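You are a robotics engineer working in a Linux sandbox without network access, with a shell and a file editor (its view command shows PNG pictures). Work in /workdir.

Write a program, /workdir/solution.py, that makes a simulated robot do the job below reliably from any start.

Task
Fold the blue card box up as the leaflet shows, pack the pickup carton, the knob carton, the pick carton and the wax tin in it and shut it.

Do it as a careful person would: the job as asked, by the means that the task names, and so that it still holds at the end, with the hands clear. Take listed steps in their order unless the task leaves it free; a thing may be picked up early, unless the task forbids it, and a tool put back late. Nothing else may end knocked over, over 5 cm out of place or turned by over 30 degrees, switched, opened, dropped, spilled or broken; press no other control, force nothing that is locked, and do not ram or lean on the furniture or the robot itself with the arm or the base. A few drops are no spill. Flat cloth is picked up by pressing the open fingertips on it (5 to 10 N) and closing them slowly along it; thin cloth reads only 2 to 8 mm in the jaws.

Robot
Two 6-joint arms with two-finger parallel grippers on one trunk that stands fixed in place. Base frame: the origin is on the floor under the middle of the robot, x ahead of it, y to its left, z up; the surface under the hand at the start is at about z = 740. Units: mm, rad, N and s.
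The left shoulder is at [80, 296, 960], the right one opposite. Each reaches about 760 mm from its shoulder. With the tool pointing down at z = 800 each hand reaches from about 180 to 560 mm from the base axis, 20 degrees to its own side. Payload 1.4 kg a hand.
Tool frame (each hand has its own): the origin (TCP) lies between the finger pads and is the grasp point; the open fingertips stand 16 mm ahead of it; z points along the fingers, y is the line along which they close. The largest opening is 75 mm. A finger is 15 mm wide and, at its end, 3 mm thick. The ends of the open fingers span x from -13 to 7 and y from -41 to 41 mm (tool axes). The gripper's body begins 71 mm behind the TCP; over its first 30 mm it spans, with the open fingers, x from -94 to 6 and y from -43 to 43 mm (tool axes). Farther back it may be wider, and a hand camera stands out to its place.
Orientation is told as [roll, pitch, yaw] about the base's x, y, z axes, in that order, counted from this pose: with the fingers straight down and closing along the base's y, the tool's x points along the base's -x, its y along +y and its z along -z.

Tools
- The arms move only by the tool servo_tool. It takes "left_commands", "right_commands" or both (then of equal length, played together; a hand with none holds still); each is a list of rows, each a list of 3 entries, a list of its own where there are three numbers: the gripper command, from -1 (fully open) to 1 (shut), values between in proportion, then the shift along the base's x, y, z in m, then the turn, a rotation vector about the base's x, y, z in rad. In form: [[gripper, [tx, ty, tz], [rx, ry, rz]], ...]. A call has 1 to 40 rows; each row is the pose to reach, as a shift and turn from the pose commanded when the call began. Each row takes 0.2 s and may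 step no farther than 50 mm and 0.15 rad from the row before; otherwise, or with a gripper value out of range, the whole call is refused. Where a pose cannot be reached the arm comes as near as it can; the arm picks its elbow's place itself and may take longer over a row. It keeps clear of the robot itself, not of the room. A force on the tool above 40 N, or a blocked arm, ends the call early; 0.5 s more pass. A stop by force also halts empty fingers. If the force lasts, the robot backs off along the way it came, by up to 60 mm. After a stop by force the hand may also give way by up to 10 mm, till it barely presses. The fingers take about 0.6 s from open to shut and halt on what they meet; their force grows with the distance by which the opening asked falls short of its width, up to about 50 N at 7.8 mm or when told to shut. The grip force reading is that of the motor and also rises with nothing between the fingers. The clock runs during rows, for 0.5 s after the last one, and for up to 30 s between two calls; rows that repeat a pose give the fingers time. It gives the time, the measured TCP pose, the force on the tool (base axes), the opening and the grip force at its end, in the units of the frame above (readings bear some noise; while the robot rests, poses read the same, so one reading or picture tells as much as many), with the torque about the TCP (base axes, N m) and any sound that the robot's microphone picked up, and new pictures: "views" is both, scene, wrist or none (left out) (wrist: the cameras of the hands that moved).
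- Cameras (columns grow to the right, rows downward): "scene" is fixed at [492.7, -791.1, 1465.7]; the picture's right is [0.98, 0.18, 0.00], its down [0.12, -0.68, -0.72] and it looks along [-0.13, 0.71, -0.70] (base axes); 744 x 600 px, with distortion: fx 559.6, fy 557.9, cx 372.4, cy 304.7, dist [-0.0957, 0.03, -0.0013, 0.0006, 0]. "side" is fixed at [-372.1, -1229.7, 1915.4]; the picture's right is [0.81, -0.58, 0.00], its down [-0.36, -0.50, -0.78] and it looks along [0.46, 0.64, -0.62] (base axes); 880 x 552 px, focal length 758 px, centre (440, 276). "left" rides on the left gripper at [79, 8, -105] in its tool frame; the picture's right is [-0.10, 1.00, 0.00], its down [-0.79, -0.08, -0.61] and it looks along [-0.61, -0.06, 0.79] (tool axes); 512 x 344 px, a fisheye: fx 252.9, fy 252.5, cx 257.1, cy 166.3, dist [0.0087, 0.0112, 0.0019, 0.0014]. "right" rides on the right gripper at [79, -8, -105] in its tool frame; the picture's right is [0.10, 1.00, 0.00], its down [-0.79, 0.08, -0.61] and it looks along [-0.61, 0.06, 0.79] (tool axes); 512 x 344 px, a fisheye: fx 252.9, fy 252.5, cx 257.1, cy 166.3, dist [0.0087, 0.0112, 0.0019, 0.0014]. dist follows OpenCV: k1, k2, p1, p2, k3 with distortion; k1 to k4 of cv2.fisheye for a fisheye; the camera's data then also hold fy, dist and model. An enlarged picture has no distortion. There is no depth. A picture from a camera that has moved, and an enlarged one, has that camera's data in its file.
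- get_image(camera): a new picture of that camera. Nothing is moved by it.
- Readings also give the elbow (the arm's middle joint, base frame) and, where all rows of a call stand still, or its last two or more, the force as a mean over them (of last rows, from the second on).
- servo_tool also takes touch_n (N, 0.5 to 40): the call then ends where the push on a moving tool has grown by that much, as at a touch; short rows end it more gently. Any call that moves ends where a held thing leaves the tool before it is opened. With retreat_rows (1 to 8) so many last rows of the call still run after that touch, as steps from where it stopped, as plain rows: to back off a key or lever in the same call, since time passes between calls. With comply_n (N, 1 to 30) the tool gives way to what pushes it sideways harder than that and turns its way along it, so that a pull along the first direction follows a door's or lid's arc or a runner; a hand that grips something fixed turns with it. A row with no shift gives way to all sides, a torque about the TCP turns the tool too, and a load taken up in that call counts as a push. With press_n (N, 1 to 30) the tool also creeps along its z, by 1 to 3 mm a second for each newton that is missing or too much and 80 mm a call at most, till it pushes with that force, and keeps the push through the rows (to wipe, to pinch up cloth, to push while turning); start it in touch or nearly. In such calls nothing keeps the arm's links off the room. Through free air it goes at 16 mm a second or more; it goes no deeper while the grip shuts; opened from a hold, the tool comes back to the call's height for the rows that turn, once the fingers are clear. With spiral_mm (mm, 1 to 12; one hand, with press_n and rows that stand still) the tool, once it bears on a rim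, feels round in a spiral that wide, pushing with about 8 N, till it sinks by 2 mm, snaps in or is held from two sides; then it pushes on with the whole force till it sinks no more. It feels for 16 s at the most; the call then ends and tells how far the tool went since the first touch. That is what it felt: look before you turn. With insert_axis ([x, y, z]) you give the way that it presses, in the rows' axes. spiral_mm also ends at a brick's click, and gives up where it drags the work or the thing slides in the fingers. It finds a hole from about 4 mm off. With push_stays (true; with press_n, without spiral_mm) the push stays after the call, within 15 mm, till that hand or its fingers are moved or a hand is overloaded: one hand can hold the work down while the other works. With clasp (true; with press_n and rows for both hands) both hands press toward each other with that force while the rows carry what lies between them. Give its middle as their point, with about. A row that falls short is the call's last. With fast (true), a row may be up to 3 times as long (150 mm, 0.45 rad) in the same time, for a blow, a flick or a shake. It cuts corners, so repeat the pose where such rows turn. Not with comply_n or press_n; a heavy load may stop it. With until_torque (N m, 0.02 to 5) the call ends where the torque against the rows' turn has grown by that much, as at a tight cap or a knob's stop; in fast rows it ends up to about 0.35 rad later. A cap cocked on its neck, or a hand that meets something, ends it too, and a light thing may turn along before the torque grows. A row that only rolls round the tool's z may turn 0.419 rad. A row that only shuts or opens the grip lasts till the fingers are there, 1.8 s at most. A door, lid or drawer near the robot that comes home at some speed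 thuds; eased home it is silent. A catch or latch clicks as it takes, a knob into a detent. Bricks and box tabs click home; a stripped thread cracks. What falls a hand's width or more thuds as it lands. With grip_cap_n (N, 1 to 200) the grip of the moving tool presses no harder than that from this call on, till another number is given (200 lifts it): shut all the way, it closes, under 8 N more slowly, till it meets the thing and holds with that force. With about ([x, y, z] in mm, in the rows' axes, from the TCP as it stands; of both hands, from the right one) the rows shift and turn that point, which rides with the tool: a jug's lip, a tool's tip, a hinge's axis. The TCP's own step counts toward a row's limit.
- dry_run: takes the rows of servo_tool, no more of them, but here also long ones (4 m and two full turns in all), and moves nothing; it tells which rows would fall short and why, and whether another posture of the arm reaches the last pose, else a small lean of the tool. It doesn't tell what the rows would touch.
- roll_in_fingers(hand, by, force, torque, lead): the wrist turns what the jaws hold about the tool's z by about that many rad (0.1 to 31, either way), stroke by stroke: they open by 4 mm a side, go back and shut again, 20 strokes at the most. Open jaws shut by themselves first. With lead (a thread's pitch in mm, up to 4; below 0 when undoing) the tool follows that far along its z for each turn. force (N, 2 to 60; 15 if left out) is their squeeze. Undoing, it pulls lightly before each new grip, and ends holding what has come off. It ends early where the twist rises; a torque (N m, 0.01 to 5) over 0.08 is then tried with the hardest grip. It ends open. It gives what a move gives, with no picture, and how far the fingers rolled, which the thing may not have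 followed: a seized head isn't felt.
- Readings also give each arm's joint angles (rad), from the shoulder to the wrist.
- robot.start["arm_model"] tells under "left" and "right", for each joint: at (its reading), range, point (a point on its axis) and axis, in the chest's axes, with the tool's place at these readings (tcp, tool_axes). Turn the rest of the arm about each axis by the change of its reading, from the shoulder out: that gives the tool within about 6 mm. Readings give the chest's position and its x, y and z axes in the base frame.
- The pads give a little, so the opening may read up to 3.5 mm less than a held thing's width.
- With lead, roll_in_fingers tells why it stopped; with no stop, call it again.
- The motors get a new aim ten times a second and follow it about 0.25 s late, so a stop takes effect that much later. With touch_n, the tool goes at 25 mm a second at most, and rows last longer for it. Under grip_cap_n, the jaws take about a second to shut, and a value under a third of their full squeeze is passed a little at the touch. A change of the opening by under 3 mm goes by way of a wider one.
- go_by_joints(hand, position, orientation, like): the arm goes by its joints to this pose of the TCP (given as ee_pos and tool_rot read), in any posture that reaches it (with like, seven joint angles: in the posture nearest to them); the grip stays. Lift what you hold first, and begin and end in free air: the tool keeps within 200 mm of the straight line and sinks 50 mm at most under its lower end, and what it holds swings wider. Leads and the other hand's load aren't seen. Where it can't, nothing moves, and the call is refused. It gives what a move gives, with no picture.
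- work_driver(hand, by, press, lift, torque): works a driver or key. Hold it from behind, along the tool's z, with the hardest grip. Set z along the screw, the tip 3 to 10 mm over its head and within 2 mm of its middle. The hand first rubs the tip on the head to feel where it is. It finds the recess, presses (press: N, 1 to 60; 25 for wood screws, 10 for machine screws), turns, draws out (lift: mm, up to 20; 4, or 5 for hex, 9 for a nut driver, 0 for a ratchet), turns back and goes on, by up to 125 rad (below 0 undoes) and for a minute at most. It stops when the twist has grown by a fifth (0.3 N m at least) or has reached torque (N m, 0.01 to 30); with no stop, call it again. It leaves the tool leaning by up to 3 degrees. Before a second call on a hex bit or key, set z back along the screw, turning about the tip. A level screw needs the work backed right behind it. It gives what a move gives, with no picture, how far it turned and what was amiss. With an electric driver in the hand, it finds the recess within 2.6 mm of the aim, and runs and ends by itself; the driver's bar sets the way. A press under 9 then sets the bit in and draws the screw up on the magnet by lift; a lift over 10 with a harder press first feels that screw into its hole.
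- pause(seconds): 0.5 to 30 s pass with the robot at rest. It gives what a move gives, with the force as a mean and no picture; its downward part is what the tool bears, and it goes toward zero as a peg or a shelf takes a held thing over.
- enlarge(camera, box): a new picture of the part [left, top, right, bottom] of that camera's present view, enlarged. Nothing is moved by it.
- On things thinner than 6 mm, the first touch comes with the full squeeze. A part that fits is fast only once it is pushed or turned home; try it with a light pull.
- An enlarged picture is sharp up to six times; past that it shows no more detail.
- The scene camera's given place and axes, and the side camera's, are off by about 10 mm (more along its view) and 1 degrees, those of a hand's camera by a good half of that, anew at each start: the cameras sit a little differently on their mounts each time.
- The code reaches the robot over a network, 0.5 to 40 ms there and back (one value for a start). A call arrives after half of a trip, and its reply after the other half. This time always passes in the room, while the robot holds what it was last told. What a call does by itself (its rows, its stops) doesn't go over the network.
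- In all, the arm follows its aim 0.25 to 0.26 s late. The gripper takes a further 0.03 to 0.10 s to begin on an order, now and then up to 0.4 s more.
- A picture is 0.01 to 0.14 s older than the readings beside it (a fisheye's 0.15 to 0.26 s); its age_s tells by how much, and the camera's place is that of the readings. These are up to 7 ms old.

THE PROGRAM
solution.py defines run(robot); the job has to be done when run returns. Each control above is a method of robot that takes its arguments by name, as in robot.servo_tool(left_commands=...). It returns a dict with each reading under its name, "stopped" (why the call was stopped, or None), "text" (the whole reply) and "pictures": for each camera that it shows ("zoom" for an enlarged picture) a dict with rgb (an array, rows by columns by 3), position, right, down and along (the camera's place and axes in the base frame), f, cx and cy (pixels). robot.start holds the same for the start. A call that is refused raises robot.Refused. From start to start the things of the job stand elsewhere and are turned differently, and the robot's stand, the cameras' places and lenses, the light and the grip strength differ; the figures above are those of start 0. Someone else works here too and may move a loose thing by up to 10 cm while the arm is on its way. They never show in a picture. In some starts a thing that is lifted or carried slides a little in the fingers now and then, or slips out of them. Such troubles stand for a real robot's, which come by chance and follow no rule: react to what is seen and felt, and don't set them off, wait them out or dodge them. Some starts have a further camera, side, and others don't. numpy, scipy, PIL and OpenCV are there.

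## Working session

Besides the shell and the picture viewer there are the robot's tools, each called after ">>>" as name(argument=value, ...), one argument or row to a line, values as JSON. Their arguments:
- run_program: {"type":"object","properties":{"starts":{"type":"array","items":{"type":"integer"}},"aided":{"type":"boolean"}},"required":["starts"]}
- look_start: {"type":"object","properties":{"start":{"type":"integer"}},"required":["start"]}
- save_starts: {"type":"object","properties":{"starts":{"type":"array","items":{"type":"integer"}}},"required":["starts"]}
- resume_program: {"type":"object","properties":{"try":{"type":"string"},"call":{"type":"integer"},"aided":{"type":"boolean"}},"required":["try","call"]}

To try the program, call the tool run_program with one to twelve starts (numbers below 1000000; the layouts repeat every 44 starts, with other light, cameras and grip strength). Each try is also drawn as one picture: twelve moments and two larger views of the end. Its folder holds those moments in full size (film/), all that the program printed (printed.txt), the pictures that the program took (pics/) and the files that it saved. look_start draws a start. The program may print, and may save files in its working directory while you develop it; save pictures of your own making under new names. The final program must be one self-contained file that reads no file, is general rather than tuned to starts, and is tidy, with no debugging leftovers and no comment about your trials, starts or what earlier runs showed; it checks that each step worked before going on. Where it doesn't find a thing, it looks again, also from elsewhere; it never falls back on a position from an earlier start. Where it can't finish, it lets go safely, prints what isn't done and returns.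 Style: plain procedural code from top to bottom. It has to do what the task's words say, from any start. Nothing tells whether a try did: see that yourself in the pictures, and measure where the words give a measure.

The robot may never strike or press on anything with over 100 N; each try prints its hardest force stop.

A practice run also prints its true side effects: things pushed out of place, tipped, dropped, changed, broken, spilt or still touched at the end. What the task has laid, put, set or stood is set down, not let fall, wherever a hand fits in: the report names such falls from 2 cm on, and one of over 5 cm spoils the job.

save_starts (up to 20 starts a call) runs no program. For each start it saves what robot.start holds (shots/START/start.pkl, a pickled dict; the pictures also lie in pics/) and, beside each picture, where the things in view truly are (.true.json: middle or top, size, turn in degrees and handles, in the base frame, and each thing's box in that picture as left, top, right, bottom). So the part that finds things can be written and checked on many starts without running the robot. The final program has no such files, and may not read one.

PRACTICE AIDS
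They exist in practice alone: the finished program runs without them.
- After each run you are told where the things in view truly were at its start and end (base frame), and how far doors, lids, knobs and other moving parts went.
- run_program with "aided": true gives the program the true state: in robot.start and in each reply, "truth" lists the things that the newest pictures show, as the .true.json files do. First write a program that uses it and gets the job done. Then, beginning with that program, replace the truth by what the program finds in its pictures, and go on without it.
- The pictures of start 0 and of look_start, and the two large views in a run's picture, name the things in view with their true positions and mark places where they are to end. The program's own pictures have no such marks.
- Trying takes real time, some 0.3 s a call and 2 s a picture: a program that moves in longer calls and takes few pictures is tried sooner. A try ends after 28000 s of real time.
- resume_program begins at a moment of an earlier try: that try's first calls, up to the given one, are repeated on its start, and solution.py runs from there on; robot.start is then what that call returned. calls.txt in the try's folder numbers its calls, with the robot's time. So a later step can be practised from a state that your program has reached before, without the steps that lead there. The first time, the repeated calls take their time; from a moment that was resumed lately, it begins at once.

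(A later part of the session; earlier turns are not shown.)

```bash
cd /workdir/dev; cat src/1_arm.py src/5_motion.py
```

```text
"""Folds the blue card box up, packs the four spares in it and shuts it.

The box is tracked as a jointed model that is fitted to the hand cameras' pictures; the same
fit calibrates the arms. Each fold is planned for both hands (one holds, one folds), played
with the expected forces fed forward, and measured before the next one begins.
Lengths are in mm, forces in N, and angles in degrees except for the arms' joints.
"""
import re
from collections import namedtuple
from itertools import product

import cv2
import numpy as np
from scipy import ndimage
from scipy.spatial.transform import Rotation

rad, deg, norm = np.radians, np.degrees, np.linalg.norm


class Setback(Exception):
    """A move went wrong; the step may be tried again."""


class Failure(Exception):
    """A step cannot be finished."""


# ---------------------------------------------------------------- the arms

SIDE = {'left': 1, 'right': -1}
OTHER = {'left': 'right', 'right': 'left'}
TABLE = 740.0
UP = np.array([0.0, 0.0, 1.0])
DOWNWARD = np.diag([-1.0, 1.0, -1.0])
TIP = np.array([-3.0, 0.0, 16.0])  # the shut fingertips, in the tool's axes
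JOINT_REF = rad([0, 0, 90, 90, 90, 0])
JOINT_MIN = np.array([-2.583, -1.535, 0.035, -1.535, 0.035, -2.059])
JOINT_MAX = np.array([3.019, 2.059, 3.054, 1.535, 3.106, 2.059])
JOINT_STIFFNESS = np.array([80, 80, 80, 10, 10, 10]) * 1000.0  # N mm a rad
JOINT_FRICTION = rad([0.3, 0.65, 0.5, 0.45, 0.35, 0.35])  # by how much a joint trails its aim
# An added margin round the robot itself, and the share of its force that an arm may use.
# Stops make both stricter until the next step.
DARING = dict(margin=0.0, force=1.0)
caution = dict(DARING)

# A pose of the TCP, the opening, and the force and torque that the hand is to exert there.
Way = namedtuple('Way', 'p R gap load', defaults=(0.0, np.zeros(6)))


def spin(axis, angle):
    """Rotation matrices about the x, y or z axis (0, 1, 2); the angle is in rad."""
    c, s = np.cos(angle), np.sin(angle)
    i, j = (axis + 1) % 3, (axis + 2) % 3
    R = np.zeros(np.shape(angle) + (3, 3))
    R[..., axis, axis] = 1
    R[..., i, i] = R[..., j, j] = c
    R[..., j, i], R[..., i, j] = s, -s
    return R


def from_rotvec(vector):
    return Rotation.from_rotvec(vector).as_matrix()


def to_rotvec(R):
    return Rotation.from_matrix(R).as_rotvec()


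def sin(angle):
    return np.sin(rad(angle))


def cos(angle):
    return np.cos(rad(angle))


def wrapped(angle, period=360):
    return (angle + period / 2) % period - period / 2


def links(hand, q):
    """Origin and axes of the upper arm, the forearm, both wrist links and the tool."""
    s, d = SIDE[hand], np.asarray(q) - JOINT_REF
    R1 = spin(2, -s * d[..., 0])
    R2 = R1 @ spin(1, d[..., 1])
    R3 = R2 @ spin(1, d[..., 2])
    R4 = R3 @ spin(1, d[..., 3])
    R5 = R4 @ spin(0, s * d[..., 4])
    R6 = R5 @ spin(2, s * d[..., 5])
    shoulder = R1 @ [20, 0, 0] + [60, 300 * s, 960]
    elbow = shoulder + R2 @ [0, 0, 264]
    wrist = elbow + R3 @ [245, 0, 60]
    knuckle = wrist + R4 @ [0, 0, -74]
    return [(shoulder, R2), (elbow, R3), (wrist, R4), (knuckle, R5),
            (knuckle + R6 @ [-44, 0, -166.3], R6 @ DOWNWARD)]


def forward(hand, q):
    return links(hand, q)[-1]


def inverse(hand, p, R):
    """Joint angles for tool poses, and how far (rad) they are within the arm's range."""
    s, flange = SIDE[hand], R @ DOWNWARD
    knuckle = p + flange @ [44, 0, 166.3] - [60, 300 * s, 960]
    azimuth = np.arctan2(knuckle[..., 1], knuckle[..., 0])
    M = spin(2, -azimuth) @ flange
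    pitch = np.arctan2(M[..., 0, 2], M[..., 2, 2])
    tilt = np.arcsin(np.clip(-M[..., 1, 2], -1, 1))
    roll = np.arctan2(M[..., 1, 0], M[..., 1, 1])
    x = np.hypot(knuckle[..., 0], knuckle[..., 1]) - 20 + 74 * np.sin(pitch)
    z = knuckle[..., 2] + 74 * np.cos(pitch)
    upper, fore = 264, np.hypot(245, 60)
    stretch = (x * x + z * z - upper ** 2 - fore ** 2) / (2 * upper * fore)
    bend = np.arccos(np.clip(stretch, -1, 0.94))
    lift = np.arctan2(x, z) - np.arctan2(fore * np.sin(bend), upper + fore * np.cos(bend))
    elbow = bend - np.arctan2(245, 60)
    q = JOINT_REF + np.stack([-s * azimuth, lift, elbow, pitch - lift - elbow, s * tilt, s * roll], -1)
    return q, np.minimum(np.minimum(q - JOINT_MIN, JOINT_MAX - q).min(-1), 0.88 - stretch)


def joints_at(hand, pose):
    return inverse(hand, pose[0], pose[1])[0]


def joint_axes(hand, q):
    """Direction of each joint's axis and a point on it."""
    s = SIDE[hand]
    (shoulder, R2), (elbow, _), (wrist, R4), (knuckle, R5), _ = links(hand, q)
    axes = np.broadcast_arrays(-s * UP, R2[..., 1], R2[..., 1], R2[..., 1], s * R4[..., 0], s * R5[..., 2])
    points = np.broadcast_arrays([60, 300 * s, 960], shoulder, elbow, wrist, knuckle, knuckle)
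    return np.stack(axes, -2), np.stack(points, -2)


def joint_give(hand, q, load):
    """How far the soft joints give when the tool exerts this load, or as much of it as they bear.

    An arm whose aim lies too far off counts as blocked, the sooner the more its tool leans.
    """
    (axes, points), (p, R) = joint_axes(hand, q), forward(hand, q)
    swings = np.cross(axes, p[..., None, :] - points)
    give = ((swings * load[..., None, :3]).sum(-1) + (axes * load[..., None, 3:]).sum(-1)) / JOINT_STIFFNESS
    most = np.clip(204 - 3.5 * deg(np.arccos(np.clip(-R[..., 2, 2:], -1, 1))), 83, 120) * caution['force']
    return give * most / np.maximum(norm((swings * give[..., None]).sum(-2), axis=-1, keepdims=True), most)


def fingertip(tip, R, gap=0.0, force=(0, 0, 0), finger=0, bearing=None):
    """The way point with a finger's tip (-1, 1; 0 is between them) at `tip`.

    The force acts at that same finger unless `bearing` names another.
    """
    def lever(f):
        return R @ (TIP + [0, f * gap / 2, 0])
    torque = np.cross(lever(finger if bearing is None else bearing), force)
    return Way(tip - lever(finger), R, gap, np.r_[force, torque])


def shifted(way, by):
    """The same way point elsewhere and without its load."""
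    return Way(way.p + by, way.R, way.gap)


# ---------------------------------------------------------------- moving the arms

link = {}  # the robot
now = {}  # its latest readings
# For each arm: its goal (a way point), the aim last sent, the lead that makes up for joint
# friction, the true joints less the read ones, and where it holds the box down, if it does.
arms = {}
box = {}  # the box as it is believed to be
locked = []  # the folds that the tabs hold


def measured(hand):
    R = Rotation.from_euler('xyz', now[hand + '_tool_rot']).as_matrix() @ DOWNWARD
    return Way(np.array(now[hand + '_ee_pos'], float), R, opening(hand))


def opening(hand):
    return float(np.clip(now[hand + '_finger_gap'], 0, 75))


def true_joints(hand):
    return joints_at(hand, measured(hand)) + arms[hand]['offset']


def true_pose(hand):
    return Way(*forward(hand, true_joints(hand)), opening(hand))


def goal(hand):
    return arms[hand]['goal']


def balls_of(hand):
    return balls_at(hand, true_joints(hand), opening(hand))


def between(a, b, s):
    return Way(a.p + (b.p - a.p) * s, from_rotvec(to_rotvec(b.R @ a.R.T) * s) @ a.R, b.gap,
               a.load + (b.load - a.load) * s)


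def apart(a, b):
    return norm(a.p - b.p), norm(to_rotvec(a.R @ b.R.T))


def reset_aim(hand):
    """Makes the arm's present pose its aim; after a stop the aim is not known exactly."""
    pose = measured(hand)
    arms[hand]['aim'] = pose._replace(gap=arms[hand]['aim'].gap)
    try:
        now.update(link['robot'].go_by_joints(hand=hand, position=now[hand + '_ee_pos'],
                                              orientation=now[hand + '_tool_rot'], like=now[hand + '_joint angles']))
    except link['robot'].Refused:
        pass  # back_off does it again in free air


def send(hand, aims, **extra):
    """Plays aims as rows of servo_tool. Gives False where a held thing slipped out meanwhile."""
    arm, kept = arms[hand], True
    while aims:
        rows, last = [], arm['aim']
        for aim in aims:
            far, turned = apart(last, aim)
            count = 1 + int(max(far / 48, turned / 0.14))
            rows += [between(last, aim, (i + 1) / count) for i in range(count)]
            last = aim
        commands = [[float(np.clip(1 - row.gap / 37.5, -1, 1)), ((row.p - arm['aim'].p) / 1000).tolist(),
                     to_rotvec(row.R @ arm['aim'].R.T).tolist()] for row in rows[:40]]
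        try:
            now.update(link['robot'].servo_tool(**{hand + '_commands': commands}, **extra))
        except link['robot'].Refused as refusal:
            raise Setback(str(refusal)) from None
        arm['aim'], aims, stop = rows[:40][-1], rows[40:], now['stopped']
        link['clicks'] += now['text'].count('click')
        short = re.search(r'as far as the arm can: row ([\d, ]+)', now['text'])
        if stop or short and ('would meet' in now['text'] or int(short[1].split(',')[-1]) == len(commands)):
            holding = arms[OTHER[hand]]['aim']
            for each in SIDE:
                reset_aim(each)
            if not stop or 'the robot' in stop or 'other arm' in stop:
                caution['margin'] += 6
            elif 'blocked' in stop:
                caution['force'] = max(0.7, caution['force'] - 0.13)
            if not stop or 'left the tool' not in stop:
                raise Setback(stop or 'the arm fell short')
            kept, aims = False, rows[int(re.search(r'row (\d+)', stop)[1]) - 1:]
            send(OTHER[hand], [holding])
    return kept


def play(hand, rows):
    """Sends true way points, making up for the joints' offsets, friction and give."""
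    arm, aims = arms[hand], []
    lead, before = arm['lead'], joints_at(hand, arm['goal'])
    for row in rows:
        q, slack = inverse(hand, row.p, row.R)
        lead = np.clip(lead + 1.5 * (q - before), np.minimum(-JOINT_FRICTION, lead), np.maximum(JOINT_FRICTION, lead))
        aim, before = aims_for(hand, q, row.load) + lead, q
        if min(slack, (aim - JOINT_MIN).min(), (JOINT_MAX - aim).min()) < -0.09:
            raise Setback('out of reach')
        aims.append(Way(*forward(hand, np.clip(aim, JOINT_MIN + 0.006, JOINT_MAX - 0.006)), row.gap))
    arm.update(goal=rows[-1], lead=lead)
    return send(hand, aims)


def move(hand, *ways, step=30):
    """Goes through way points, at most `step` mm a row."""
    rows, last = [], goal(hand)
    for way in ways:
        far, turned = apart(last, way)
        change = way.gap - last.gap
        count = max(1, int(np.ceil(max(far / step, turned / min(0.12, step / 60), abs(change) / max(1.5 * step, 6.5),
                                       norm((way.load - last.load)[:3]) / 3) - 1e-6)))
        stages = max(1, min(count, int(abs(change) / 3.2)))  # the fingers take no smaller steps
        for s in np.arange(1, count + 1) / count:
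            rows.append(between(last, way, s)._replace(gap=last.gap + change * np.ceil(s * stages - 1e-9) / stages))
        last = way
    return play(hand, rows)


def grip(hand, gap, rows=3):
    return play(hand, [goal(hand)._replace(gap=gap)] * rows)


def settle(hand, within=1.2, times=2):
    """Makes up for what the joints' friction has left of the way."""
    arm = arms[hand]
    for _ in range(times):
        if norm(true_pose(hand).p - goal(hand).p) < within:
            return
        short = joints_at(hand, goal(hand)) - true_joints(hand)
        arm['lead'] = np.clip(arm['lead'] + short * (1 + 0.5 * (short * arm['lead'] < 0)),
                              -3 * JOINT_FRICTION, 3 * JOINT_FRICTION)
        play(hand, [goal(hand)])


def steer(hand, ways, bias):
    """Goes through way points shifted by a bias. Gives the bias that would have led to the last one."""
    move(hand, *(way._replace(p=way.p + bias) for way in ways), step=6)
    return bias + ways[-1].p - true_pose(hand).p


def wait(seconds):
    now.update(link['robot'].pause(seconds=seconds))
    if now['stopped']:
        for hand in SIDE:
            reset_aim(hand)
        raise Setback(now['stopped'])


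def set_offset(hand, offset):
    """Takes a new estimate of the joints' offsets without moving the arm."""
    arm = arms[hand]
    p, R = forward(hand, joints_at(hand, arm['goal']) + offset - arm['offset'])
    arm.update(goal=arm['goal']._replace(p=p, R=R), offset=offset)


def raised(hand, p, R, height):
    """Joint angles for these poses, lifted until the hand's lowest point is at this height."""
    corners = np.array([(0, 40, 16), (0, -40, 16), (90, 0, -115), (-94, 43, -71), (-94, -43, -71)])
    lowest = p[..., 2] + (R[..., 2, :] @ corners.T).min(-1)
    q = inverse(hand, p + np.maximum(0, height - lowest)[..., None] * UP, R)[0]
    return np.clip(q, JOINT_MIN + 0.05, JOINT_MAX - 0.05)


def route(hand, target, detours=0):
    """The joint angles of the best way to the target, whether the other arm is clear of it, and whether all is."""
    start, other, best = goal(hand), balls_of(OTHER[hand]), None
    ends = np.array([joints_at(hand, start), joints_at(hand, target)])

    def above(way, height, aside=0, inward=0):
        return raised(hand, way.p + [0, SIDE[hand] * aside, 0] + inward * ([60, 300 * SIDE[hand], way.p[2]] - way.p), way.R, height)

    def ways():
        for height, first, last in product((815, 860, 920, 990), (0, 130), (0, 130)):
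            low = min(height, 860) if first or last else height
            yield [above(start, low), above(start, height if first else low, first),
                   above(target, height if last else low, last), above(target, low)], not (first or last)
        for aside, (first, last) in product((0, -250), ((0, 0.2), (0.2, 0), (0.2, 0.2), (0, 0.35), (0.35, 0))):
            yield [above(start, 815), above(start, 860, aside * first, first),
                   above(target, 860, aside * last, last), above(target, 815)], True
        for _ in range(detours):
            via = np.clip(ends[0] + link['lots'].normal(0, 0.4, 6) - [0.3, 0, 0, 0, 0, 0], JOINT_MIN + 0.1, JOINT_MAX - 0.1)
            yield [above(start, 815), raised(hand, *forward(hand, via), 860), above(target, 860), above(target, 815)], True
    for stops, will_do in ways():
        stops = [ends[0], *stops, ends[1]]
        legs = [np.linspace(a, b, 2 + int(np.abs(b - a).max() / 0.06))[1:] for a, b in zip(stops, stops[1:])
                if np.abs(b - a).max() > 1e-3]
        legs = [raised(hand, *forward(hand, leg), 815) if 0 < i < len(legs) - 1 else leg for i, leg in enumerate(legs)]
        q = np.vstack([ends[:1], *legs])
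        balls = balls_at(hand, q, np.full(len(q), max(target.gap, opening(hand))))
        laden = off_bulky(forward(hand, q)[0]) - 50 * carrying(hand)
        clear = np.array([off_arm(balls, other), off_room(balls), laden, off_stand(hand, q), off_panels(balls, [box])])
        lack = np.maximum(np.minimum(12, clear[:, [0, -1]].min(1) - 3) - clear.min(1), 0)
        cost = 10 * lack.sum() + np.abs(np.diff(q, axis=0)).max(1).sum()
        if best is None or cost < best[0]:
            best = (cost, q, lack[0] < 4 and clear[0, -1] > 0, lack.max() < 4)
        if will_do and not lack.any():
            break
    return best[1:]


def travel(hand, target, has_way=True):
    """Goes over everything to the target; if it has the right of way, the other arm makes room."""
    let_go(hand)
    q, passes, free = route(hand, target)
    if has_way and not passes and arms[OTHER[hand]]['hold'] is None and not is_parked(OTHER[hand]):
        if not route(OTHER[hand], parking(OTHER[hand]), 200)[1]:
            travel(hand, parking(hand), False)
        travel(OTHER[hand], parking(OTHER[hand]), False)
    if not (passes and free):
        q = route(hand, target, 200)[0]
    set_offset(hand, rad(belief['mean'][OFFSETS[hand]]))
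    gap = min(goal(hand).gap, target.gap)
    ways, last = [], q[0]
    for qi in q[1:-1]:
        if np.abs(qi - last).max() > 0.065:
            ways.append(Way(*forward(hand, qi), gap if len(ways) < 2 else target.gap))
            last = qi
    move(hand, *ways, target, step=45)
    if apart(arms[hand]['aim'], measured(hand))[0] > 35:
        reset_aim(hand)
        raise Setback('the arm is not where it was sent')


def parking(hand):
    return Way(np.array([270, 410.0 * SIDE[hand], 990]), DOWNWARD, goal(hand).gap)


def is_parked(hand):
    return norm(goal(hand).p - parking(hand).p) < 40


def park(hand):
    if not is_parked(hand):
        travel(hand, parking(hand))


def stand_aside(plan):
    """Parks the idle arm if it is in the way of a plan."""
    if off_arm(plan.balls, balls_of(OTHER[plan.hand])).min() < 25:
        park(OTHER[plan.hand])


def carrying(hand):
    return link['laden'] == hand and goal(hand).gap == 0 and opening(hand) > 25


def hold_down(hand, u, v, R, force, height=2 * HALF_CARD):
    """Presses the box on the table with the shut fingertips."""
    def at(above, down=0.0):
        return fingertip(over_floor(box, u, v, height + above), R, 0, -down * UP)
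    if off_arm(claimed(hand, [at(45), at(-2, force)]), balls_of(OTHER[hand])).min() < 9:
        park(OTHER[hand])
    approach(hand, lambda: at(45))
    move(hand, at(7))
    settle(hand, 2)
    lean = deg(np.arccos(-R[2, 2]))
    move(hand, at(-4), at(-2, bearable(max(lean, 2.5 * lean - 42), force)), step=4)
    arms[hand]['hold'] = (u, v)
    expect_slide(2.5)


def brace(hand, force):
    """Changes the force of a hand that holds the box down."""
    way = goal(hand)
    move(hand, fingertip(way.p + way.R @ TIP, way.R, 0, force))


def let_go(hand):
    if arms[hand]['hold'] is not None:
        arms[hand]['hold'] = None
        way = goal(hand)
        move(hand, shifted(way, 2 * UP), shifted(way, 10 * UP), step=8)
        expect_slide(2.5)


def back_off():
    """After a setback: takes all force off, lets go of the box and lifts both hands clear."""
    order = sorted(SIDE, key=lambda each: arms[each]['hold'] is not None)
    for hand in order:
        pose, asked = true_pose(hand), goal(hand).gap
        arms[hand].update(goal=pose._replace(gap=asked), lead=np.zeros(6), hold=None)
        opened = min(75, pose.gap + 16) if pose.gap > 42 else 75
        grip(hand, opened if pose.gap > 3 and not carrying(hand) else asked, 4)
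    for hand in order + order[:1]:
        pose = true_pose(hand)
        if pose.p[2] < 842:
            arms[hand]['goal'] = pose._replace(gap=goal(hand).gap)
            try:
                move(hand, Way(*forward(hand, raised(hand, pose.p + 15 * UP, pose.R, 830)), goal(hand).gap), step=15)
            except Setback:
                arms[hand]['goal'] = true_pose(hand)._replace(gap=goal(hand).gap)  # the other hand has to go first
    for hand in order:
        reset_aim(hand)
    expect_slide(8)
```

```bash
cd /workdir/dev; sed -n 1,236p src/9_steps.py; sed -n 640,801p src/9_steps.py
```

```text
# ---------------------------------------------------------------- handling the spares

FRONT_STATION = dict(x=375, y=-120, turn=2)  # where both arms reach the front best
LID_STATION = dict(x=368, y=-60, turn=8)  # and the lid
FAIR = 3.0  # a plan with this score will do


def persist(action, *arguments, tries=5):
    """Carries an action out, backing off and beginning it anew after a setback."""
    for attempt in range(tries):
        try:
            if attempt:
                back_off()
            return action(*arguments)
        except Setback as setback:
            reason = setback
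    raise Failure(reason)


def item_grasps(name, hand, roll, pitch, square):
    """The grasps of a spare at this lean, with their costs: square across its width, or any that the jaws span."""
    item, grasps = ITEMS[name], []
    round_one = item.length == item.width
    for yaw, short in product(range(0, 360, 10 if round_one or not square else 180), (0,) if square else (0, 0.3 * item.length)):
        corners, pads = item_outline(name, [0, 0, -yaw]), 8 * sin(-pitch) - 2 - short
        ahead, aside = np.linspace(corners, np.roll(corners, -1, 0), 20).reshape(-1, 2).T
        behind, before = 10 + item.height * np.tan(rad(np.maximum([-pitch, 40 + pitch], 0)))
        aside = aside[(ahead > pads - behind) & (ahead < pads + before)]
        askew, width = 0 if round_one else wrapped(yaw, 90 if item.length < 67 else 180), np.ptp(aside)
        slant = abs(sin(roll) * cos(pitch) * cos(askew) - sin(askew) * sin(pitch))  # more, and a finger rides up on the spare
        if width < 67 and abs(askew) <= 30 and slant < 0.31:
            cost = abs(askew) / 5 + max(0, width - 48) / 3 + short / 8 + abs(roll) / 3 + abs(wrapped(items[name][2] + yaw)) / 200
            grasps.append((cost, dict(hand=hand, yaw=yaw, roll=roll, pitch=pitch, ahead=pads, aside=aside.max() - width / 2,
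                                      width=width, straight=0 if round_one else yaw - askew)))
    return grasps


def open_for(grasp):
    return min(75, grasp['width'] + 26)


def held(grasp):
    """The grasp once the jaws have set the spare straight."""
    return {**grasp, 'yaw': grasp['straight'], 'aside': 0}


def off_all_but(name):
    """Gives the clearance from all that lies about, but for this spare, as plan() takes it."""
    space = distance_to(things(name))
    return lambda _, balls: (np.maximum(on_map(space, balls), balls[..., 2] - TABLE - 36) - RADII).min() + 10


def plan_shift(name, targets, leans, square):
    """How a hand takes a spare and sets it down at one of the targets (x, y and turn)."""
    off_things, best, ample = off_all_but(name), (NO_PLAN, None), 10 if square else 14

    def rate(place, grasps, gap):
        return plan(box, lambda grasp: [astride_item(place, height, grasp, gap(grasp)) for height in (4, 85)], grasps,
                    off_more=off_things)
    for lean in leans:
        take = rate(items[name], item_grasps(name, *lean, square), open_for)
        for target in targets:
            if min(take.score, ample) <= max(best[0].score + 1, 0):
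                break
            put = rate(target, [(0, held(take.grasp))], lambda grasp: min(75, grasp['width'] + 8))
            if put.score > best[0].score + 1:
                best = (take._replace(score=min(take.score, put.score), balls=np.vstack([take.balls, put.balls])), target)
        if best[0].score > ample - 1:
            break
    return best


def looks_down(grasp):
    """Whether the hand's camera has a steep enough view of a spare that is taken this way."""
    return grasp['pitch'] > -30


def pick_up(name, grasp):
    hand, gap, believed, rating = grasp['hand'], open_for(grasp), items[name], 0
    if looks_down(grasp):
        travel(hand, astride_item(believed, 70, grasp, gap))
        rating, items[name] = find_item(look(hand)[0], name)
    if rating < 0.6:
        items[name] = believed
        sight(name)
    place = items[name]
    place[2] = believed[2] + wrapped(place[2] - believed[2], 180) * (ITEMS[name].length != ITEMS[name].width)
    if norm(place[:2] - believed[:2]) > 30 or abs(place[2] - believed[2]) > 20:
        raise Setback(f'the {name} has been moved')
    if rating < 0.6:
        travel(hand, astride_item(place, 70, grasp, gap))
    move(hand, astride_item(place, 36, grasp, gap))
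    settle(hand)
    move(hand, astride_item(place, 8, grasp, gap), step=10)
    move(hand, astride_item(place, 4 - abs(grasp['roll']) / 2, grasp, gap), step=3)
    grip(hand, 0, 5)
    if not ITEMS[name].width - 6 < opening(hand) < grasp['width'] + 4:
        grip(hand, 75)
        move(hand, astride_item(place, 70, grasp, 75))
        raise Setback(f'the fingers did not close on the {name}')
    link['laden'] = hand
    move(hand, astride_item(place, 85, grasp, 0), step=15)


def put_down(grasp, target, base):
    """Sets the carried spare down at target(), on something this high. Tells whether it got there."""
    hand = grasp['hand']

    def at(height, gap=0):
        return astride_item(target(), base + height, held(grasp), gap)
    if carrying(hand):
        travel(hand, at(82))
    if carrying(hand) and looks_down(grasp):
        look(hand)
    if carrying(hand):
        move(hand, at(40), step=20)
    if not carrying(hand):
        return False
    settle(hand)
    move(hand, at(1.5), step=8)
    gap = min(75, opening(hand) + 9)
    grip(hand, gap)
    move(hand, at(30, gap), step=15)
    move(hand, at(82, gap), at(82, 75))
    return True


def shift_item(name, plan, target, base=0.0):
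    """Takes a spare to target() and checks where it has come to lie."""
    stand_aside(plan)
    pick_up(name, plan.grasp)
    arrived = persist(put_down, plan.grasp, target, base, tries=3)
    link['laden'] = None
    if arrived:
        items[name] = target()
    if arrived and looks_down(plan.grasp):
        rating, place = find_item(look(plan.hand)[0], name, base)
        if rating > 0.5:
            items[name] = place
            return
    sight(name)


def free_spots(name, states):
    """Spots within the left hand's easy reach, clear of all things and of the box in these states."""
    space = distance_to(things(name) | footprint([box, *states])) - np.hypot(*ITEMS[name][:2]) / 2
    reach = norm(MAP - [60, 300], axis=-1)
    rating = np.minimum(space, 32) - 0.03 * norm(MAP - items[name][:2], axis=-1) - 0.15 * np.maximum(170 - MAP[..., 1], 0)
    rating[(space < 3) | (reach > 485) | (MAP[..., 0] < max(room['near'] + 45, 285))] = -np.inf
    spots = []
    while len(spots) < 12 and np.isfinite(rating.max()):
        spots.append(MAP[np.unravel_index(rating.argmax(), rating.shape)])
        rating[norm(MAP - spots[-1], axis=-1) < 30] = -np.inf
    return spots


def is_handy(name, place):
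    """Whether the left hand can take a spare from this place at the leans that packing needs."""
    return all(any(sweep('left', [astride_item(place, height, grasp, 75) for height in (4, 85)])[1] > 3 * FAIR
                   for _, grasp in item_grasps(name, 'left', 0, pitch, True)[::1 if 'carton' in name else 4])
               for pitch in (-12, -21))


def plan_aside(name, states):
    """How to take a spare to a free spot: if possible, to one from which it can be packed."""
    places = [np.r_[spot, turn] for spot in free_spots(name, states) for turn in (-75, -45, -105, -15, 15, 45)]
    leans = list(product(SIDE, (0, 16, -16), (0, -12, 12, -24, 24, -34, 32, -42, -48, -52)))
    best = (NO_PLAN, None)
    for chosen in ([place for place in places if is_handy(name, place)], places):
        if best[0].score < FAIR:
            targets = [place + [0, 0, flip] for place in chosen for flip in (0, 180)]
            best = max(best, plan_shift(name, targets, leans, False), key=lambda option: option[0].score)
    return best


def turn_item(name):
    """Pushes the far end of a carton that lies across the arm's reach, so that it points more at the arm."""
    item, place = ITEMS[name], items[name]
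    radial = deg(np.arctan2(place[1] - 300, place[0] - 60))
    off = wrapped(place[2] - radial, 180)
    pivot = place - spin(2, rad(radial + off)) @ [0.3 * item.length, 0, place[2] - radial]

    def way(grasp):
        return [standing(pivot + spin(2, rad(radial + off - np.sign(off) * grasp['turn'] * share))
                         @ [0.64 * item.length, np.sign(off) * (item.width / 2 + clear), 0], height, grasp, 0)
                for share, clear, height in ((0, 22, 70), (0, 22, 7), (0, 4, 7), (0.5, 4, 7), (1, 4, 7), (1, 20, 7), (1, 20, 70))]
    best = plan(box, way, options(hand=('left',), turn=(40, 30, 20, 12), yaw=(0, 15, -15, 30, -30),
                                  pitch=(-34, -42, -48, -52)), off_more=off_all_but(name))
    if best.score < 0 or abs(off) < 25 or item.length == item.width:
        raise Failure(f'the {name} is out of reach')
    stand_aside(best)
    travel('left', way(best.grasp)[0])
    move('left', way(best.grasp)[1], step=12)
    settle('left')
    move('left', *way(best.grasp)[2:], step=6)
    sight(name)


def put_aside(name, states=()):
    """Moves a spare to a free spot within easy reach."""
    for _ in range(4):
        best, target = plan_aside(name, states)
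        if best.score >= 0:
            return shift_item(name, best, lambda: target)
        turn_item(name)
    raise Failure(f'the {name} is out of reach')


def in_box(name):
    local = (np.c_[item_outline(name, items[name]), np.full(len(item_outline(name, items[name])), TABLE)]
             - frame(box)[1]) @ frame(box)[0]
    return (np.abs(local[:, :2]) < [104, 84]).all()


def pack(name):
    """Brings a spare within reach, if need be, and sets it down in its place in the box."""
    u, v, turn = ITEMS[name].slot

    def slot(flip):
        return np.r_[over_floor(box, u, v, 0)[:2], box['turn'] + turn + flip]
    for attempt in range(6):
        inspect()
        if in_box(name) and norm(items[name][:2] - slot(0)[:2]) < 16:
            del items[name]
            return
        best, target = plan_shift(name, [slot(0), slot(180)], product(['left'], [0], (0, -12, -21, 12, -28)), True)
        if best.score > (0 if attempt else FAIR):
            flip = target[2] - slot(0)[2]
            shift_item(name, best, lambda: slot(flip), 2 * HALF_CARD)
        elif in_box(name):
            break
        else:
            put_aside(name)
    if not in_box(name):
        raise Failure(f'the {name} does not get into the box')
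    del items[name]
        persist(pack, name, tries=7)


def lower_lid():
    """The right hand brings the lid over from behind, while the left holds the box by its contents."""
    def push(states):
        move('right', *(behind_lid(state, 1.3 if state['back'] <= 75 else 1.6) for state in states), step=12)
    holding = box['back'] + box['lid'] < 112
    if holding:
        make_room(plan_lid, LID_STATION)
        hold_down('left', -4, 10, leaning(box, 0, 0, 40), 11, 29)
    else:
        park('left')
    approach('right', lambda: shifted(behind_lid(box, 0, 35), 90 * UP - 20 * frame(box)[0][:, 1]))
    ahead = frame(box)[0][:, 1]
    move('right', behind_lid(box, 0, 35), behind_lid(box, 0, 10))
    settle('right', 2, 1)
    corners = np.maximum([(0, 0), (75, 12), (90, 40), (90, 66)], (box['back'], box['lid']))
    states = [{**box, 'back': back, 'lid': lid}
              for a, b in zip(corners, corners[1:]) for back, lid in np.linspace(a, b, 10)[1:]]
    expect(15, {'back': 50, 'lid': 45})
    if holding:
        free = np.argmin([off_panels(balls_of('left'), [state], LID_FOLDS) > 2 for state in states[1:]] + [False])
        push(states[:free + 1])
        states, way = states[free:], goal('left')
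        move('left', shifted(way, 2 * UP), step=8)
        move('left', shifted(way, 75 * ahead + 52 * UP), shifted(way, 200 * ahead + 70 * UP))
        arms['left']['hold'] = None
    push(states)
    settle('right', 1.5)
    expect(4, {'back': 89, 'lid': states[-1]['lid']})
    expect_slide(4)


def facing_box():
    """A pose of the left hand that shows the box's front and is clear of the lid wherever it swings."""
    return fingertip(over_floor(box, -55, 170, 125), leaning(box, 0, 0, 42), 75)


def take_lid_over():
    """The left hand goes astride the lid's ridge, and the right one behind the box as a stop."""
    travel('left', facing_box(), False)
    look('left')
    ahead, state = frame(box)[0][:, 1], {**box, 'back': 90, 'lid': box['back'] + box['lid'] - 90, 'flap': box['flap'] + 2}
    expect(15, {'back': 60, 'lid': 55})
    first = astride_ridge(state, lean=42, gap=75, above=5)
    move('left', shifted(first, 60 * ahead + 35 * UP), shifted(first, 15 * ahead + 30 * UP), first)
    settle('left', 1.5)
    move('left', astride_ridge(state, 1.2, lean=42, gap=75), step=5)
    way = behind_lid(state, 0, 3)
    move('right', way, shifted(way, 5 * UP - 60 * ahead), step=12)
    move('right', fingertip(over_floor(box, 0, -120, 130), leaning(box, 0, 0, -25)), behind_box(box, 70), behind_box(box, 8))
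    settle('right', 1.5, 1)
    move('right', behind_box(box, -3), behind_box(box, -1, 12), step=4)
    move('right', behind_box(box, -1, 12, 2))
    arms['right']['hold'] = (10, -88)
    astride = astride_ridge(state, 1.2, clear=7)
    leans = np.linspace(42, deg(np.arcsin(-astride.R[:, 2] @ ahead)), 6)[1:]
    move('left', *(astride_ridge(state, 1.2, lean=lean, gap=75) for lean in leans), astride, step=12)
    return state


def tuck_flap(state):
    """The left hand bends the flap between its fingers, lowers it behind the front wall and presses the lid home."""
    def squeezing(flap, lid):
        return astride_ridge({**state, 'flap': flap, 'lid': lid}, 1.2, 0.07 * (flap - state['flap']))

    def pressing(lid, force, lean=8, gap=58, above=0):
        return astride_ridge({**state, 'lid': lid}, force, lean=lean, gap=gap, above=above)
    bias = steer('left', [squeezing(flap, 65) for flap in np.linspace(state['flap'], 85, 4)[1:]], np.zeros(3))
    for flap in (110, 116, 121):
        for lid in (63, 63, 68):
            bias = steer('left', [squeezing(flap, lid)], bias)
        if steer('left', [squeezing(flap, 73), squeezing(flap - 4, 77.5)], bias)[2] > bias[2] - 5:
            break
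    else:
        raise Setback('the flap lands on the front wall')
    gap = goal('left').gap
    steer('left', [pressing(78, 2, 35, gap), pressing(80, 2, 20, gap + 4), pressing(82, 2)], bias / 2)
    move('left', pressing(86, 3), pressing(90, 4), pressing(91, 8), step=5)
    wait(3)
    move('left', pressing(90, 0), pressing(90, 0, above=12), step=4)
    move('left', pressing(90, 0, above=70))
    let_go('right')
    move('right', shifted(goal('right'), 70 * UP - 90 * frame(box)[0][:, 1]))
    expect(2, {'flap': 88})


def press_lid():
    """Presses a lid home whose flap is in."""
    hold_down('left', 0, 55, leaning(box, 0, 0, 10), 10, 56)
    wait(5)
    let_go('left')
    move('left', shifted(goal('left'), 50 * UP))


def is_shut():
    return box['back'] > 82 and box['back'] + box['lid'] > 174


def shut_once():
    inspect('back', 'lid')
    if is_shut():
        return
    if box['back'] + box['lid'] > 164 and box['flap'] > 76:
        press_lid()
    else:
        inspect('flap')
        lower_lid()
        tuck_flap(take_lid_over())
    expect(15, {'back': 90, 'lid': 90})
    move('left', facing_box())
    park('right')
    look('left')
    inspect('back', 'lid')


def shut():
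    for _ in range(5):
        persist(shut_once)
        if is_shut():
            return
    raise Failure('the lid does not stay shut')


def withdraw():
    """Sets down what is still carried and takes both hands out of the way."""
    for hand in filter(carrying, SIDE):
        pose = true_pose(hand)
        move(hand, shifted(pose._replace(gap=0), (TABLE + 22 - pose.p[2]) * UP), step=8)
        grip(hand, 75)
        back_off()
    for hand in SIDE:
        park(hand)


STEPS = [('finding the things', lambda: persist(survey)), ('the side walls', fold_sides), ('the front ears', fold_front_ears),
         ('the front wall', lock_front), ('the back ears', fold_back_ears), ('the wings and the flap', fold_lid_edges),
         ('the back wall', raise_back), ('packing', pack_all), ('shutting', shut)]


def begin(robot):
    link.update(robot=robot, clicks=0, laden=None, lots=np.random.default_rng(0))
    now.update(robot.start)
    for hand in SIDE:
        arms[hand] = dict(goal=measured(hand), aim=measured(hand), lead=np.zeros(6), offset=np.zeros(6), hold=None)
    start_belief(robot.start)


def run(robot):
    begin(robot)
    for index, (_, step) in enumerate(STEPS):
        try:
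            caution.update(DARING)
            step()
        except Failure as reason:
            print(f'Stopped: {reason}. Not done:', ', '.join(name for name, _ in STEPS[index:]))
            break
    try:
        persist(withdraw, tries=3)
    except Failure as reason:
        print(f'The hands could not be parked: {reason}')
```

```bash
cd /workdir/dev; cat l2.sh; cd /workdir/runs; ls | tail -12; grep -nE "press_front|squeeze_front|==|!!|STOP" 103_start15/log.txt | head -40; cd /workdir/dev; sed -n 1,140p src/6_sight.py
```

```text
#!/bin/bash
# l2.sh RUN from to
sed 's/np.float64(\([-0-9]*\)[.0-9e-]*)/\1/g; s/hand: //; s/  */ /g' /workdir/runs/$1/log.txt | awk -v a=$2 -v b=$3 '$1>=a && $1<=b' | grep -v "crease\|ok 0/0\|choose_place -> 0" | cut -c1-160
100_start3
100_start47
101_start3
101_start47
102_start10
102_start13
102_start18
102_start8
103_start12
103_start15
103_start3
103_start5
1:   0     0 == 0 finding the things cpu 0
15:  27    56 == 1 the side walls cpu 7
62: 154   294 == 2 the front ears cpu 46
91: 224   427 == 3 the front wall cpu 54
103: 262   498   STOP stopped in row 5 (left hand): the held thing left the tool; the commanded pose is now the measured one
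104: 276   517   squeeze_front -> True 0s
105: 278   520 press_front 0
107: 288   531 press_front 45
108: 288   531    !! Setback out of reach
110: 293   536 press_front 45
111: 293   536    !! Setback out of reach
113: 297   540 press_front 45
114: 297   540    !! Setback out of reach
116: 301   544 press_front 45
117: 301   544    !! Setback out of reach
119: 305   549 press_front 45
120: 305   549    !! Setback out of reach
# ---------------------------------------------------------------- seeing the box
# One Gaussian belief holds the box's state and, for each arm, its joints' lasting offsets,
# their further offsets in the present posture, and its camera's offset on its mount.

STATE_KEYS = ['x', 'y', 'turn'] + FOLDS
OFFSETS, POSTURE, MOUNT = ({hand: len(STATE_KEYS) + 18 * i + 6 * k + np.arange(6) for i, hand in enumerate(SIDE)}
                           for k in range(3))
belief = {}
lenses = {}
# A picture: the arm's joints and opening, the other arm's balls, whether the hand carries a spare, the
# pixels that no arm covers, the colours, their blueness (1 on the card, 0 or less elsewhere) and its contrast.
Shot = namedtuple('Shot', 'hand q gap others laden seen rgb blue contrast', defaults=[None] * 5)
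Camera = namedtuple('Camera', 'position axes lens')
Edges = namedtuple('Edges', 'points pixels normals panel weight')


def start_belief(start):
    spread = np.r_[200, 200, 40, np.full(len(FOLDS), 0.3), np.tile(np.r_[[1.2] * 3, [2.2] * 3, [0.3] * 6, [7] * 3, [0.6] * 3], 2)]
    belief.update(mean=np.r_[400, -130, np.zeros(len(spread) - 2)], cov=np.diag(spread ** 2))
    box.update(state_of(belief['mean']))
    for hand in SIDE:
        picture, tool = start['pictures'][hand], measured(hand)
        axes = np.array([picture[k] for k in ('right', 'down', 'along')]).T
        focal, centre = np.array([picture['f'], picture['fy']]), np.array([picture['cx'], picture['cy']])
        flat = (np.moveaxis(np.indices(picture['rgb'].shape[:2])[::-1], 0, -1) - centre) / focal
        bent = angle = norm(flat, axis=-1, keepdims=True) + 1e-9
        for _ in range(4):
            angle = bent / np.polyval([*picture['dist'][::-1], 1], angle * angle)
        lenses[hand] = dict(at=(picture['position'] - tool.p) @ tool.R, dist=picture['dist'], focal=focal,
                            centre=centre, axes=Rotation.from_matrix(tool.R.T @ axes).as_matrix(),
                            rays=np.concatenate([flat / bent * np.sin(angle), np.cos(angle)], -1),
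                            circle=(bent[..., 0] < 1.09).astype(np.uint8))


def state_of(mean):
    return dict(zip(STATE_KEYS, map(float, mean)))


def redraw(index, value, spread):
    belief['mean'][index] = value
    belief['cov'][index] = belief['cov'][:, index] = 0
    belief['cov'][index, index] = np.square(spread)


def expect(spread, values):
    """Sets what a move should have made of some of the box's state."""
    for key, value in values.items():
        redraw(STATE_KEYS.index(key), value, spread / 2 if key == 'turn' else spread)
    box.update(values)


def expect_slide(spread):
    """A touch may have shifted the box, and its raised panels a little."""
    loose = [3 + i for i, name in enumerate(FOLDS) if box[name] > 4 and doubt(name) < 2 and name not in locked]
    belief['cov'][[0, 1, 2], [0, 1, 2]] += np.square([spread, spread, spread / 2.5])
    belief['cov'][loose, loose] += 1.5 ** 2


def doubt(key):
    index = STATE_KEYS.index(key)
    return np.sqrt(belief['cov'][index, index])


def seen_from(shot, mean=None):
    """The tool's true pose at a shot."""
    mean = belief['mean'] if mean is None else mean
    return forward(shot.hand, shot.q + rad(mean[OFFSETS[shot.hand]] + mean[POSTURE[shot.hand]]))


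def camera(shot, mean=None):
    mean = belief['mean'] if mean is None else mean
    (p, R), lens, mount = seen_from(shot, mean), lenses[shot.hand], mean[MOUNT[shot.hand]]
    return Camera(p + R @ (lens['at'] + mount[:3]), R @ from_rotvec(rad(mount[3:])) @ lens['axes'], lens)


def project(cam, points):
    local = (points - cam.position) @ cam.axes
    radius = np.hypot(local[..., 0], local[..., 1]) + 1e-9
    angle = np.minimum(np.arctan2(radius, local[..., 2]), 1.6)
    bent = angle * np.polyval([*cam.lens['dist'][::-1], 1], angle * angle)
    return local[..., :2] * (bent / radius)[..., None] * cam.lens['focal'] + cam.lens['centre']


def on_plane(cam, height):
    """For each pixel, the x and y at which its ray is this high over the table."""
    rays = cam.lens['rays'] @ cam.axes.T
    return cam.position[:2] + rays[..., :2] * (TABLE + height - cam.position[2]) / np.minimum(rays[..., 2:], -0.01)


def sample(image, pixels, order=1):
    return ndimage.map_coordinates(image, [pixels[..., 1], pixels[..., 0]], order=order)


def fill_hull(mask, pixels, value):
    hull = cv2.convexHull(np.round(np.clip(pixels, -2000, 2000) * 8).astype(np.int32))
    cv2.fillConvexPoly(mask, hull, value, shift=3)


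def masked(shot):
    """The shot with the pixels marked that the robot does not cover."""
    cam = camera(shot)
    mask = cam.lens['circle'].copy()
    if cam.position[2] > PLATE[1, 2]:
        mask[on_plane(cam, PLATE[1, 2] - TABLE)[..., 0] < PLATE[1, 0] + 8] = 0
    p, R = seen_from(shot)
    parts = [[(x, f * (shot.gap / 2 + y), TIP[2] - d) for d in (0, 40, 78) for x in (8, -13 - 0.84 * d)
              for y in (0, 3.5 + 0.26 * d)] for f in (-1, 1)]
    parts.append(list(product((-94, -40, 8), (-62, 0, 62), (-95, -58))))
    if shot.laden:
        parts.append(list(product((-48, 40), (-25, 25), (-12, 22))))
    for part in parts:
        fill_hull(mask, project(cam, p + np.array(part) @ R.T), 0)
    ring = np.array([(cos(a), sin(a), 0) for a in range(0, 360, 45)]) @ cam.axes.T
    for group in ([3, 4, 5], [5, 6, 7], [6, 7, 8, 9], [6, 10, 11], [11, 12], [12, 13, 14], list(range(15, len(BALLS)))):
        if ((shot.others[group] - cam.position) @ cam.axes[:, 2]).min() > 5:
            hull = shot.others[group, None] + (RADII[group, None, None] + 5) * ring
            fill_hull(mask, project(cam, hull).reshape(-1, 2), 0)
    return shot._replace(seen=cv2.erode(mask, np.ones((9, 9), np.uint8), borderValue=0))


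def coloured_shot(shot):
    rgb = shot.rgb
    blue = (rgb[..., 2] - rgb[..., 0]) / (rgb.sum(-1) + 40)
    card = blue[blue > 0.1]
    return masked(shot._replace(blue=blue / (np.median(card) if len(card) > 500 else 0.25),
                                contrast=rgb[..., 2] - 0.8 * rgb[..., 0]))


def make_shot(hand, picture):
    return coloured_shot(Shot(hand, joints_at(hand, measured(hand)), opening(hand), balls_of(OTHER[hand]), carrying(hand),
                              None, cv2.GaussianBlur(picture['rgb'].astype(np.float32), (0, 0), 0.7)))


def take_shot(hand):
    send(hand, [arms[hand]['aim']], views='wrist')
    pictures = now['pictures'] if hand in now['pictures'] else link['robot'].get_image(camera=hand)['pictures']
    return make_shot(hand, pictures[hand])


def rim_samples(name, spacing=6.0):
```

```bash
cd /workdir/runs; for d in 10[0-3]_*; do echo $d; grep -E "press_front|squeeze_front|click|roll_front" $d/log.txt | sed 's/  */ /g' | cut -c1-150 | head -8; done; cat /workdir/dev/x/log.py
```

```text
100_start3
100_start47
101_start3
101_start47
102_start10
 237 502 roll_front
 286 589 squeeze_front -> True 0s
 288 592 press_front 0
 293 595 TEXT 01], [0.0, 1.0, 0.0], [-0.0001, 0.0, 1.0]] heard: click, click
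102_start13
 310 555 roll_front
 355 631 TEXT 03], [0.0, 1.0, 0.0], [-0.0003, 0.0, 1.0]] heard: click, click
 362 642 squeeze_front -> True 0s
 364 645 press_front 0
102_start18
 219 396 roll_front
 270 482 squeeze_front -> True 0s
 272 486 press_front 0
 278 490 TEXT 01], [0.0, 1.0, 0.0], [-0.0001, 0.0, 1.0]] heard: click, click
102_start8
 242 462 roll_front
 302 566 squeeze_front -> True 0s
 304 569 press_front 0
 310 574 TEXT 01], [0.0, 1.0, 0.0], [-0.0001, 0.0, 1.0]] heard: click, click stops so far: 1, the hardest at 40 N
103_start12
 291 524 roll_front
 341 614 squeeze_front -> True 0s
 343 618 press_front 0
 349 622 TEXT 01], [0.0, 1.0, 0.0], [-0.0001, 0.0, 1.0]] heard: click, click
103_start15
 224 427 roll_front
 276 517 squeeze_front -> True 0s
 278 520 press_front 0
 288 531 press_front 45
 293 536 press_front 45
 297 540 press_front 45
 301 544 press_front 45
 305 549 press_front 45
103_start3
 268 501 roll_front
 331 606 squeeze_front -> True 0s
 333 610 press_front 0
 339 615 TEXT 01], [0.0, 1.0, 0.0], [-0.0001, 0.0, 1.0]] heard: click, click
103_start5
 197 401 roll_front
 242 478 TEXT 0, 0.0], [0.0, 1.0, 0.0], [0.0, 0.0, 1.0]] heard: click, click
 251 493 squeeze_front -> True 0s
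 253 496 press_front 0
# ---- development logging
import pickle,time,traceback,base64
DEV=dict(n=0,depth=0,shots=0,stop=None,resume=None); LOG=open('log.txt','w'); TRACE=[]
AB={'right side':'side-','left side':'side+','right front ear':'front ear-','left front ear':'front ear+','right back ear':'back ear-','left back ear':'back ear+','front wall':'front','wall top':'top','inner wall':'inner','back wall':'back','lid':'lid','right lid wing':'wing-','left lid wing':'wing+','lid flap':'flap'}
SH={'side':'S','front ear':'FE','back ear':'BE','wing':'W','front':'FW','top':'WT','inner':'IW','back':'BW','lid':'LID','flap':'FL'}
def short(n): b=n.rstrip('+-'); return SH.get(b,b)+n[len(b):]
def say(*a): print(f"{DEV['n']:4d} {now.get('time',0):5.0f}",' '*DEV['depth']+' '.join(map(str,a)),file=LOG,flush=True)
def truth():
    T={}
    for t in now.get('truth',[]):
        n=t['name']
        if n=='blue card box': T.update(x=t['centre'][0],y=t['centre'][1],turn=wrapped(t['yaw']+180))
        elif 'now' in t and 'blue' in n: T[AB[n[14:]]]=t['now']
        elif n in ITEMS: T[n]=np.r_[t['centre'],t['yaw']]
    return T
class Spy:
    def __init__(s,r): s.r=r; s.start=r.start; s.Refused=r.Refused
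    def __getattr__(s,name):
        def call(**k):
            r=getattr(s.r,name)(**k); DEV['n']+=1
            TRACE.append(dict(n=DEV['n'],name=name,k={a:(len(b) if isinstance(b,list) else b) for a,b in k.items()},arms={h:dict(arms[h]) for h in arms},box=dict(box),r={a:b for a,b in r.items() if a!='pictures'}))
            t=r['text']
            if r.get('stopped'): say('STOP',r['stopped'][:130])
            for w in ('click','thud','crack','would meet','short of','could not'):
                if w in t: i=t.index(w); say('TEXT',t[max(0,i-50):i+50].replace('\n',' '))
            return r
        return call
def fmt(a):
    if isinstance(a,Plan): return f'P({a.score:.0f} {a.grasp} {a.hold and a.hold[0]})'.replace("'",'')
    if isinstance(a,dict): return '('+' '.join(f'{a[k]:.0f}' for k in ('x','y','turn'))+')' if 'turn' in a else str(a).replace("'",'')
    if isinstance(a,(float,np.floating)): return f'{a:.0f}'
    if isinstance(a,np.ndarray): return str(a.round()) if a.size<5 else '.'
    if isinstance(a,tuple): return ' '.join(map(fmt,a))
    return '.' if callable(a) or isinstance(a,list) else str(a)
def traced(name,result=False,quiet=False):
    f=globals()[name]
    def g(*a,**k):
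        if not quiet: say(name,*map(fmt,a))
        DEV['depth']+=1; t=time.process_time()
        try:
            r=f(*a,**k)
            if result: say(name+' ->',fmt(r),f'{time.process_time()-t:.0f}s')
            return r
        except (Setback,Failure) as e:
            if not hasattr(e,'told'): e.told=1; say('!!',type(e).__name__,str(e)[:130])
            raise
        finally: DEV['depth']-=1
    globals()[name]=g
for n_ in 'fold crease lift bend move_box put_aside turn_item pack pick_up put_down sight roll_front seat press_front swing_back lower_lid take_lid_over tuck_flap press_lid back_off hold_down'.split(): traced(n_)
for n_ in 'choose_place make_room squeeze_front plan_aside'.split(): traced(n_,True,True)
for n_ in 'approach inspect travel'.split(): traced(n_,False,True)
_study,_find,_over=study,find_item,overbend
def overbend(hand,name,grasp,over):
    n=DEV['n']; _over(hand,name,grasp,over); say('overbend',DEV['n']-n,'calls',f'{norm(goal(hand).load[:3]):.0f}N','true',fmt(truth().get(name)))
def study(shot):
    b0={k:v.copy() for k,v in belief.items()}; box0=dict(box); t=time.process_time(); ok=_study(shot); T=truth(); DEV['shots']+=1
    pickle.dump(dict(shot=tuple(shot._replace(rgb=shot.rgb.round().astype(np.uint8),blue=None,contrast=None,seen=None)),belief=b0,after=belief['mean'].copy(),load=goal(shot.hand).load,T=T,n=DEV['n'],room={'near':room['near']},wood=lenses[shot.hand].get('wood')),open(f"shot{DEV['shots']:03d}.pkl",'wb'))
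    _,w,th=agreement(shot,belief['mean'])
    pos=' '.join(f"{box[k]:.0f}"+(f"({box[k]-T[k]:+.0f})" if k in T else '') for k in ('x','y','turn'))
    ang=[f"{short(k)}={box[k]:.0f}"+('?' if doubt(k)>3.5 else '')+(f"/{T[k]:.0f}" if k in T else '') for k in FOLDS if abs(box[k]-box0[k])>2.5 or doubt(k)>3.5 or b0['cov'][3+FOLDS.index(k),3+FOLDS.index(k)]>12 or k in T and abs(T[k]-box[k])>3]
    say(f"look#{DEV['shots']}{shot.hand[0]}",'ok' if ok else 'BAD',f'{(w*th).sum():.0f}/{w.sum():.0f}',pos,*ang); return ok
def find_item(shot,name,base=0.0):
    r=_find(shot,name,base); T=truth()
    if DEV['shots']>12: say('item',name,f'{r[0]:.2f}',fmt(r[1]),fmt(T.get(name)))
    return r
def snapshot(k):
    pickle.dump(dict(k=k,n=DEV['n'],shots=DEV['shots'],belief=belief,arms={h:{a:tuple(b) if isinstance(b,Way) else b for a,b in arms[h].items()} for h in arms},box=box,items=items,room={a:b for a,b in room.items() if a!='space'},locked=locked,wood={h:lenses[h].get('wood') for h in SIDE},lots=link['lots']),open(f'state{k}.pkl','wb'))
def run(robot):
    t0=time.process_time(); spy=Spy(robot); first=0
    if DEV['resume'] and robot.start['time']>1:
        now.update(robot.start); P={}
        for h,l in pickle.loads(base64.b64decode(DEV['lenses'])).items():
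            m=measured(h); A=m.R@l['axes']
            P[h]=dict(position=m.p+m.R@l['at'],right=A[:,0],down=A[:,1],along=A[:,2],f=l['focal'][0],fy=l['focal'][1],cx=l['centre'][0],cy=l['centre'][1],dist=l['dist'],rgb=np.zeros((344,512,3)))
        spy.start={**robot.start,'pictures':P}
    begin(spy)
    pickle.dump({h:{k:v for k,v in lenses[h].items()} for h in SIDE},open('lenses.pkl','wb'))
    if DEV['resume'] and robot.start['time']>1:
        S=pickle.loads(base64.b64decode(DEV['resume'])); first=S['k']; DEV.update(n=S['n'],shots=S['shots']); link['lots']=S['lots']; locked.extend(S.get('locked',[]))
        for a,b in ((belief,'belief'),(box,'box'),(items,'items'),(room,'room')): a.update(S[b])
        room.setdefault('seen',room['clutter']); map_space()
        for h in SIDE:
            arms[h]={a:Way(*b) if a in('goal','aim') else b for a,b in S['arms'][h].items()}
            if S['wood'][h] is not None: lenses[h]['wood']=S['wood'][h]
    try:
        for k,(name,step) in enumerate(STEPS):
            if k<first: continue
            if k==DEV['stop']: break
            if k: snapshot(k)
            say('==',k,name,f'cpu {time.process_time()-t0:.0f}'); caution.update(DARING); step()
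            if k==0: say('room',room['near'],*[n[:6]+fmt(p) for n,p in items.items()])
        else: k+=1
        snapshot(k); print('reached',k); persist(withdraw)
    except Failure as e: print('FAILED in',k,e)
    except Exception: say(traceback.format_exc()); print('CRASH in',k,traceback.format_exc()[-400:])
    finally:
        pickle.dump([{**t,'arms':{h:{a:tuple(b) if isinstance(b,Way) else b for a,b in x.items()} for h,x in t['arms'].items()}} for t in TRACE],open('trace.pkl','wb'))
```

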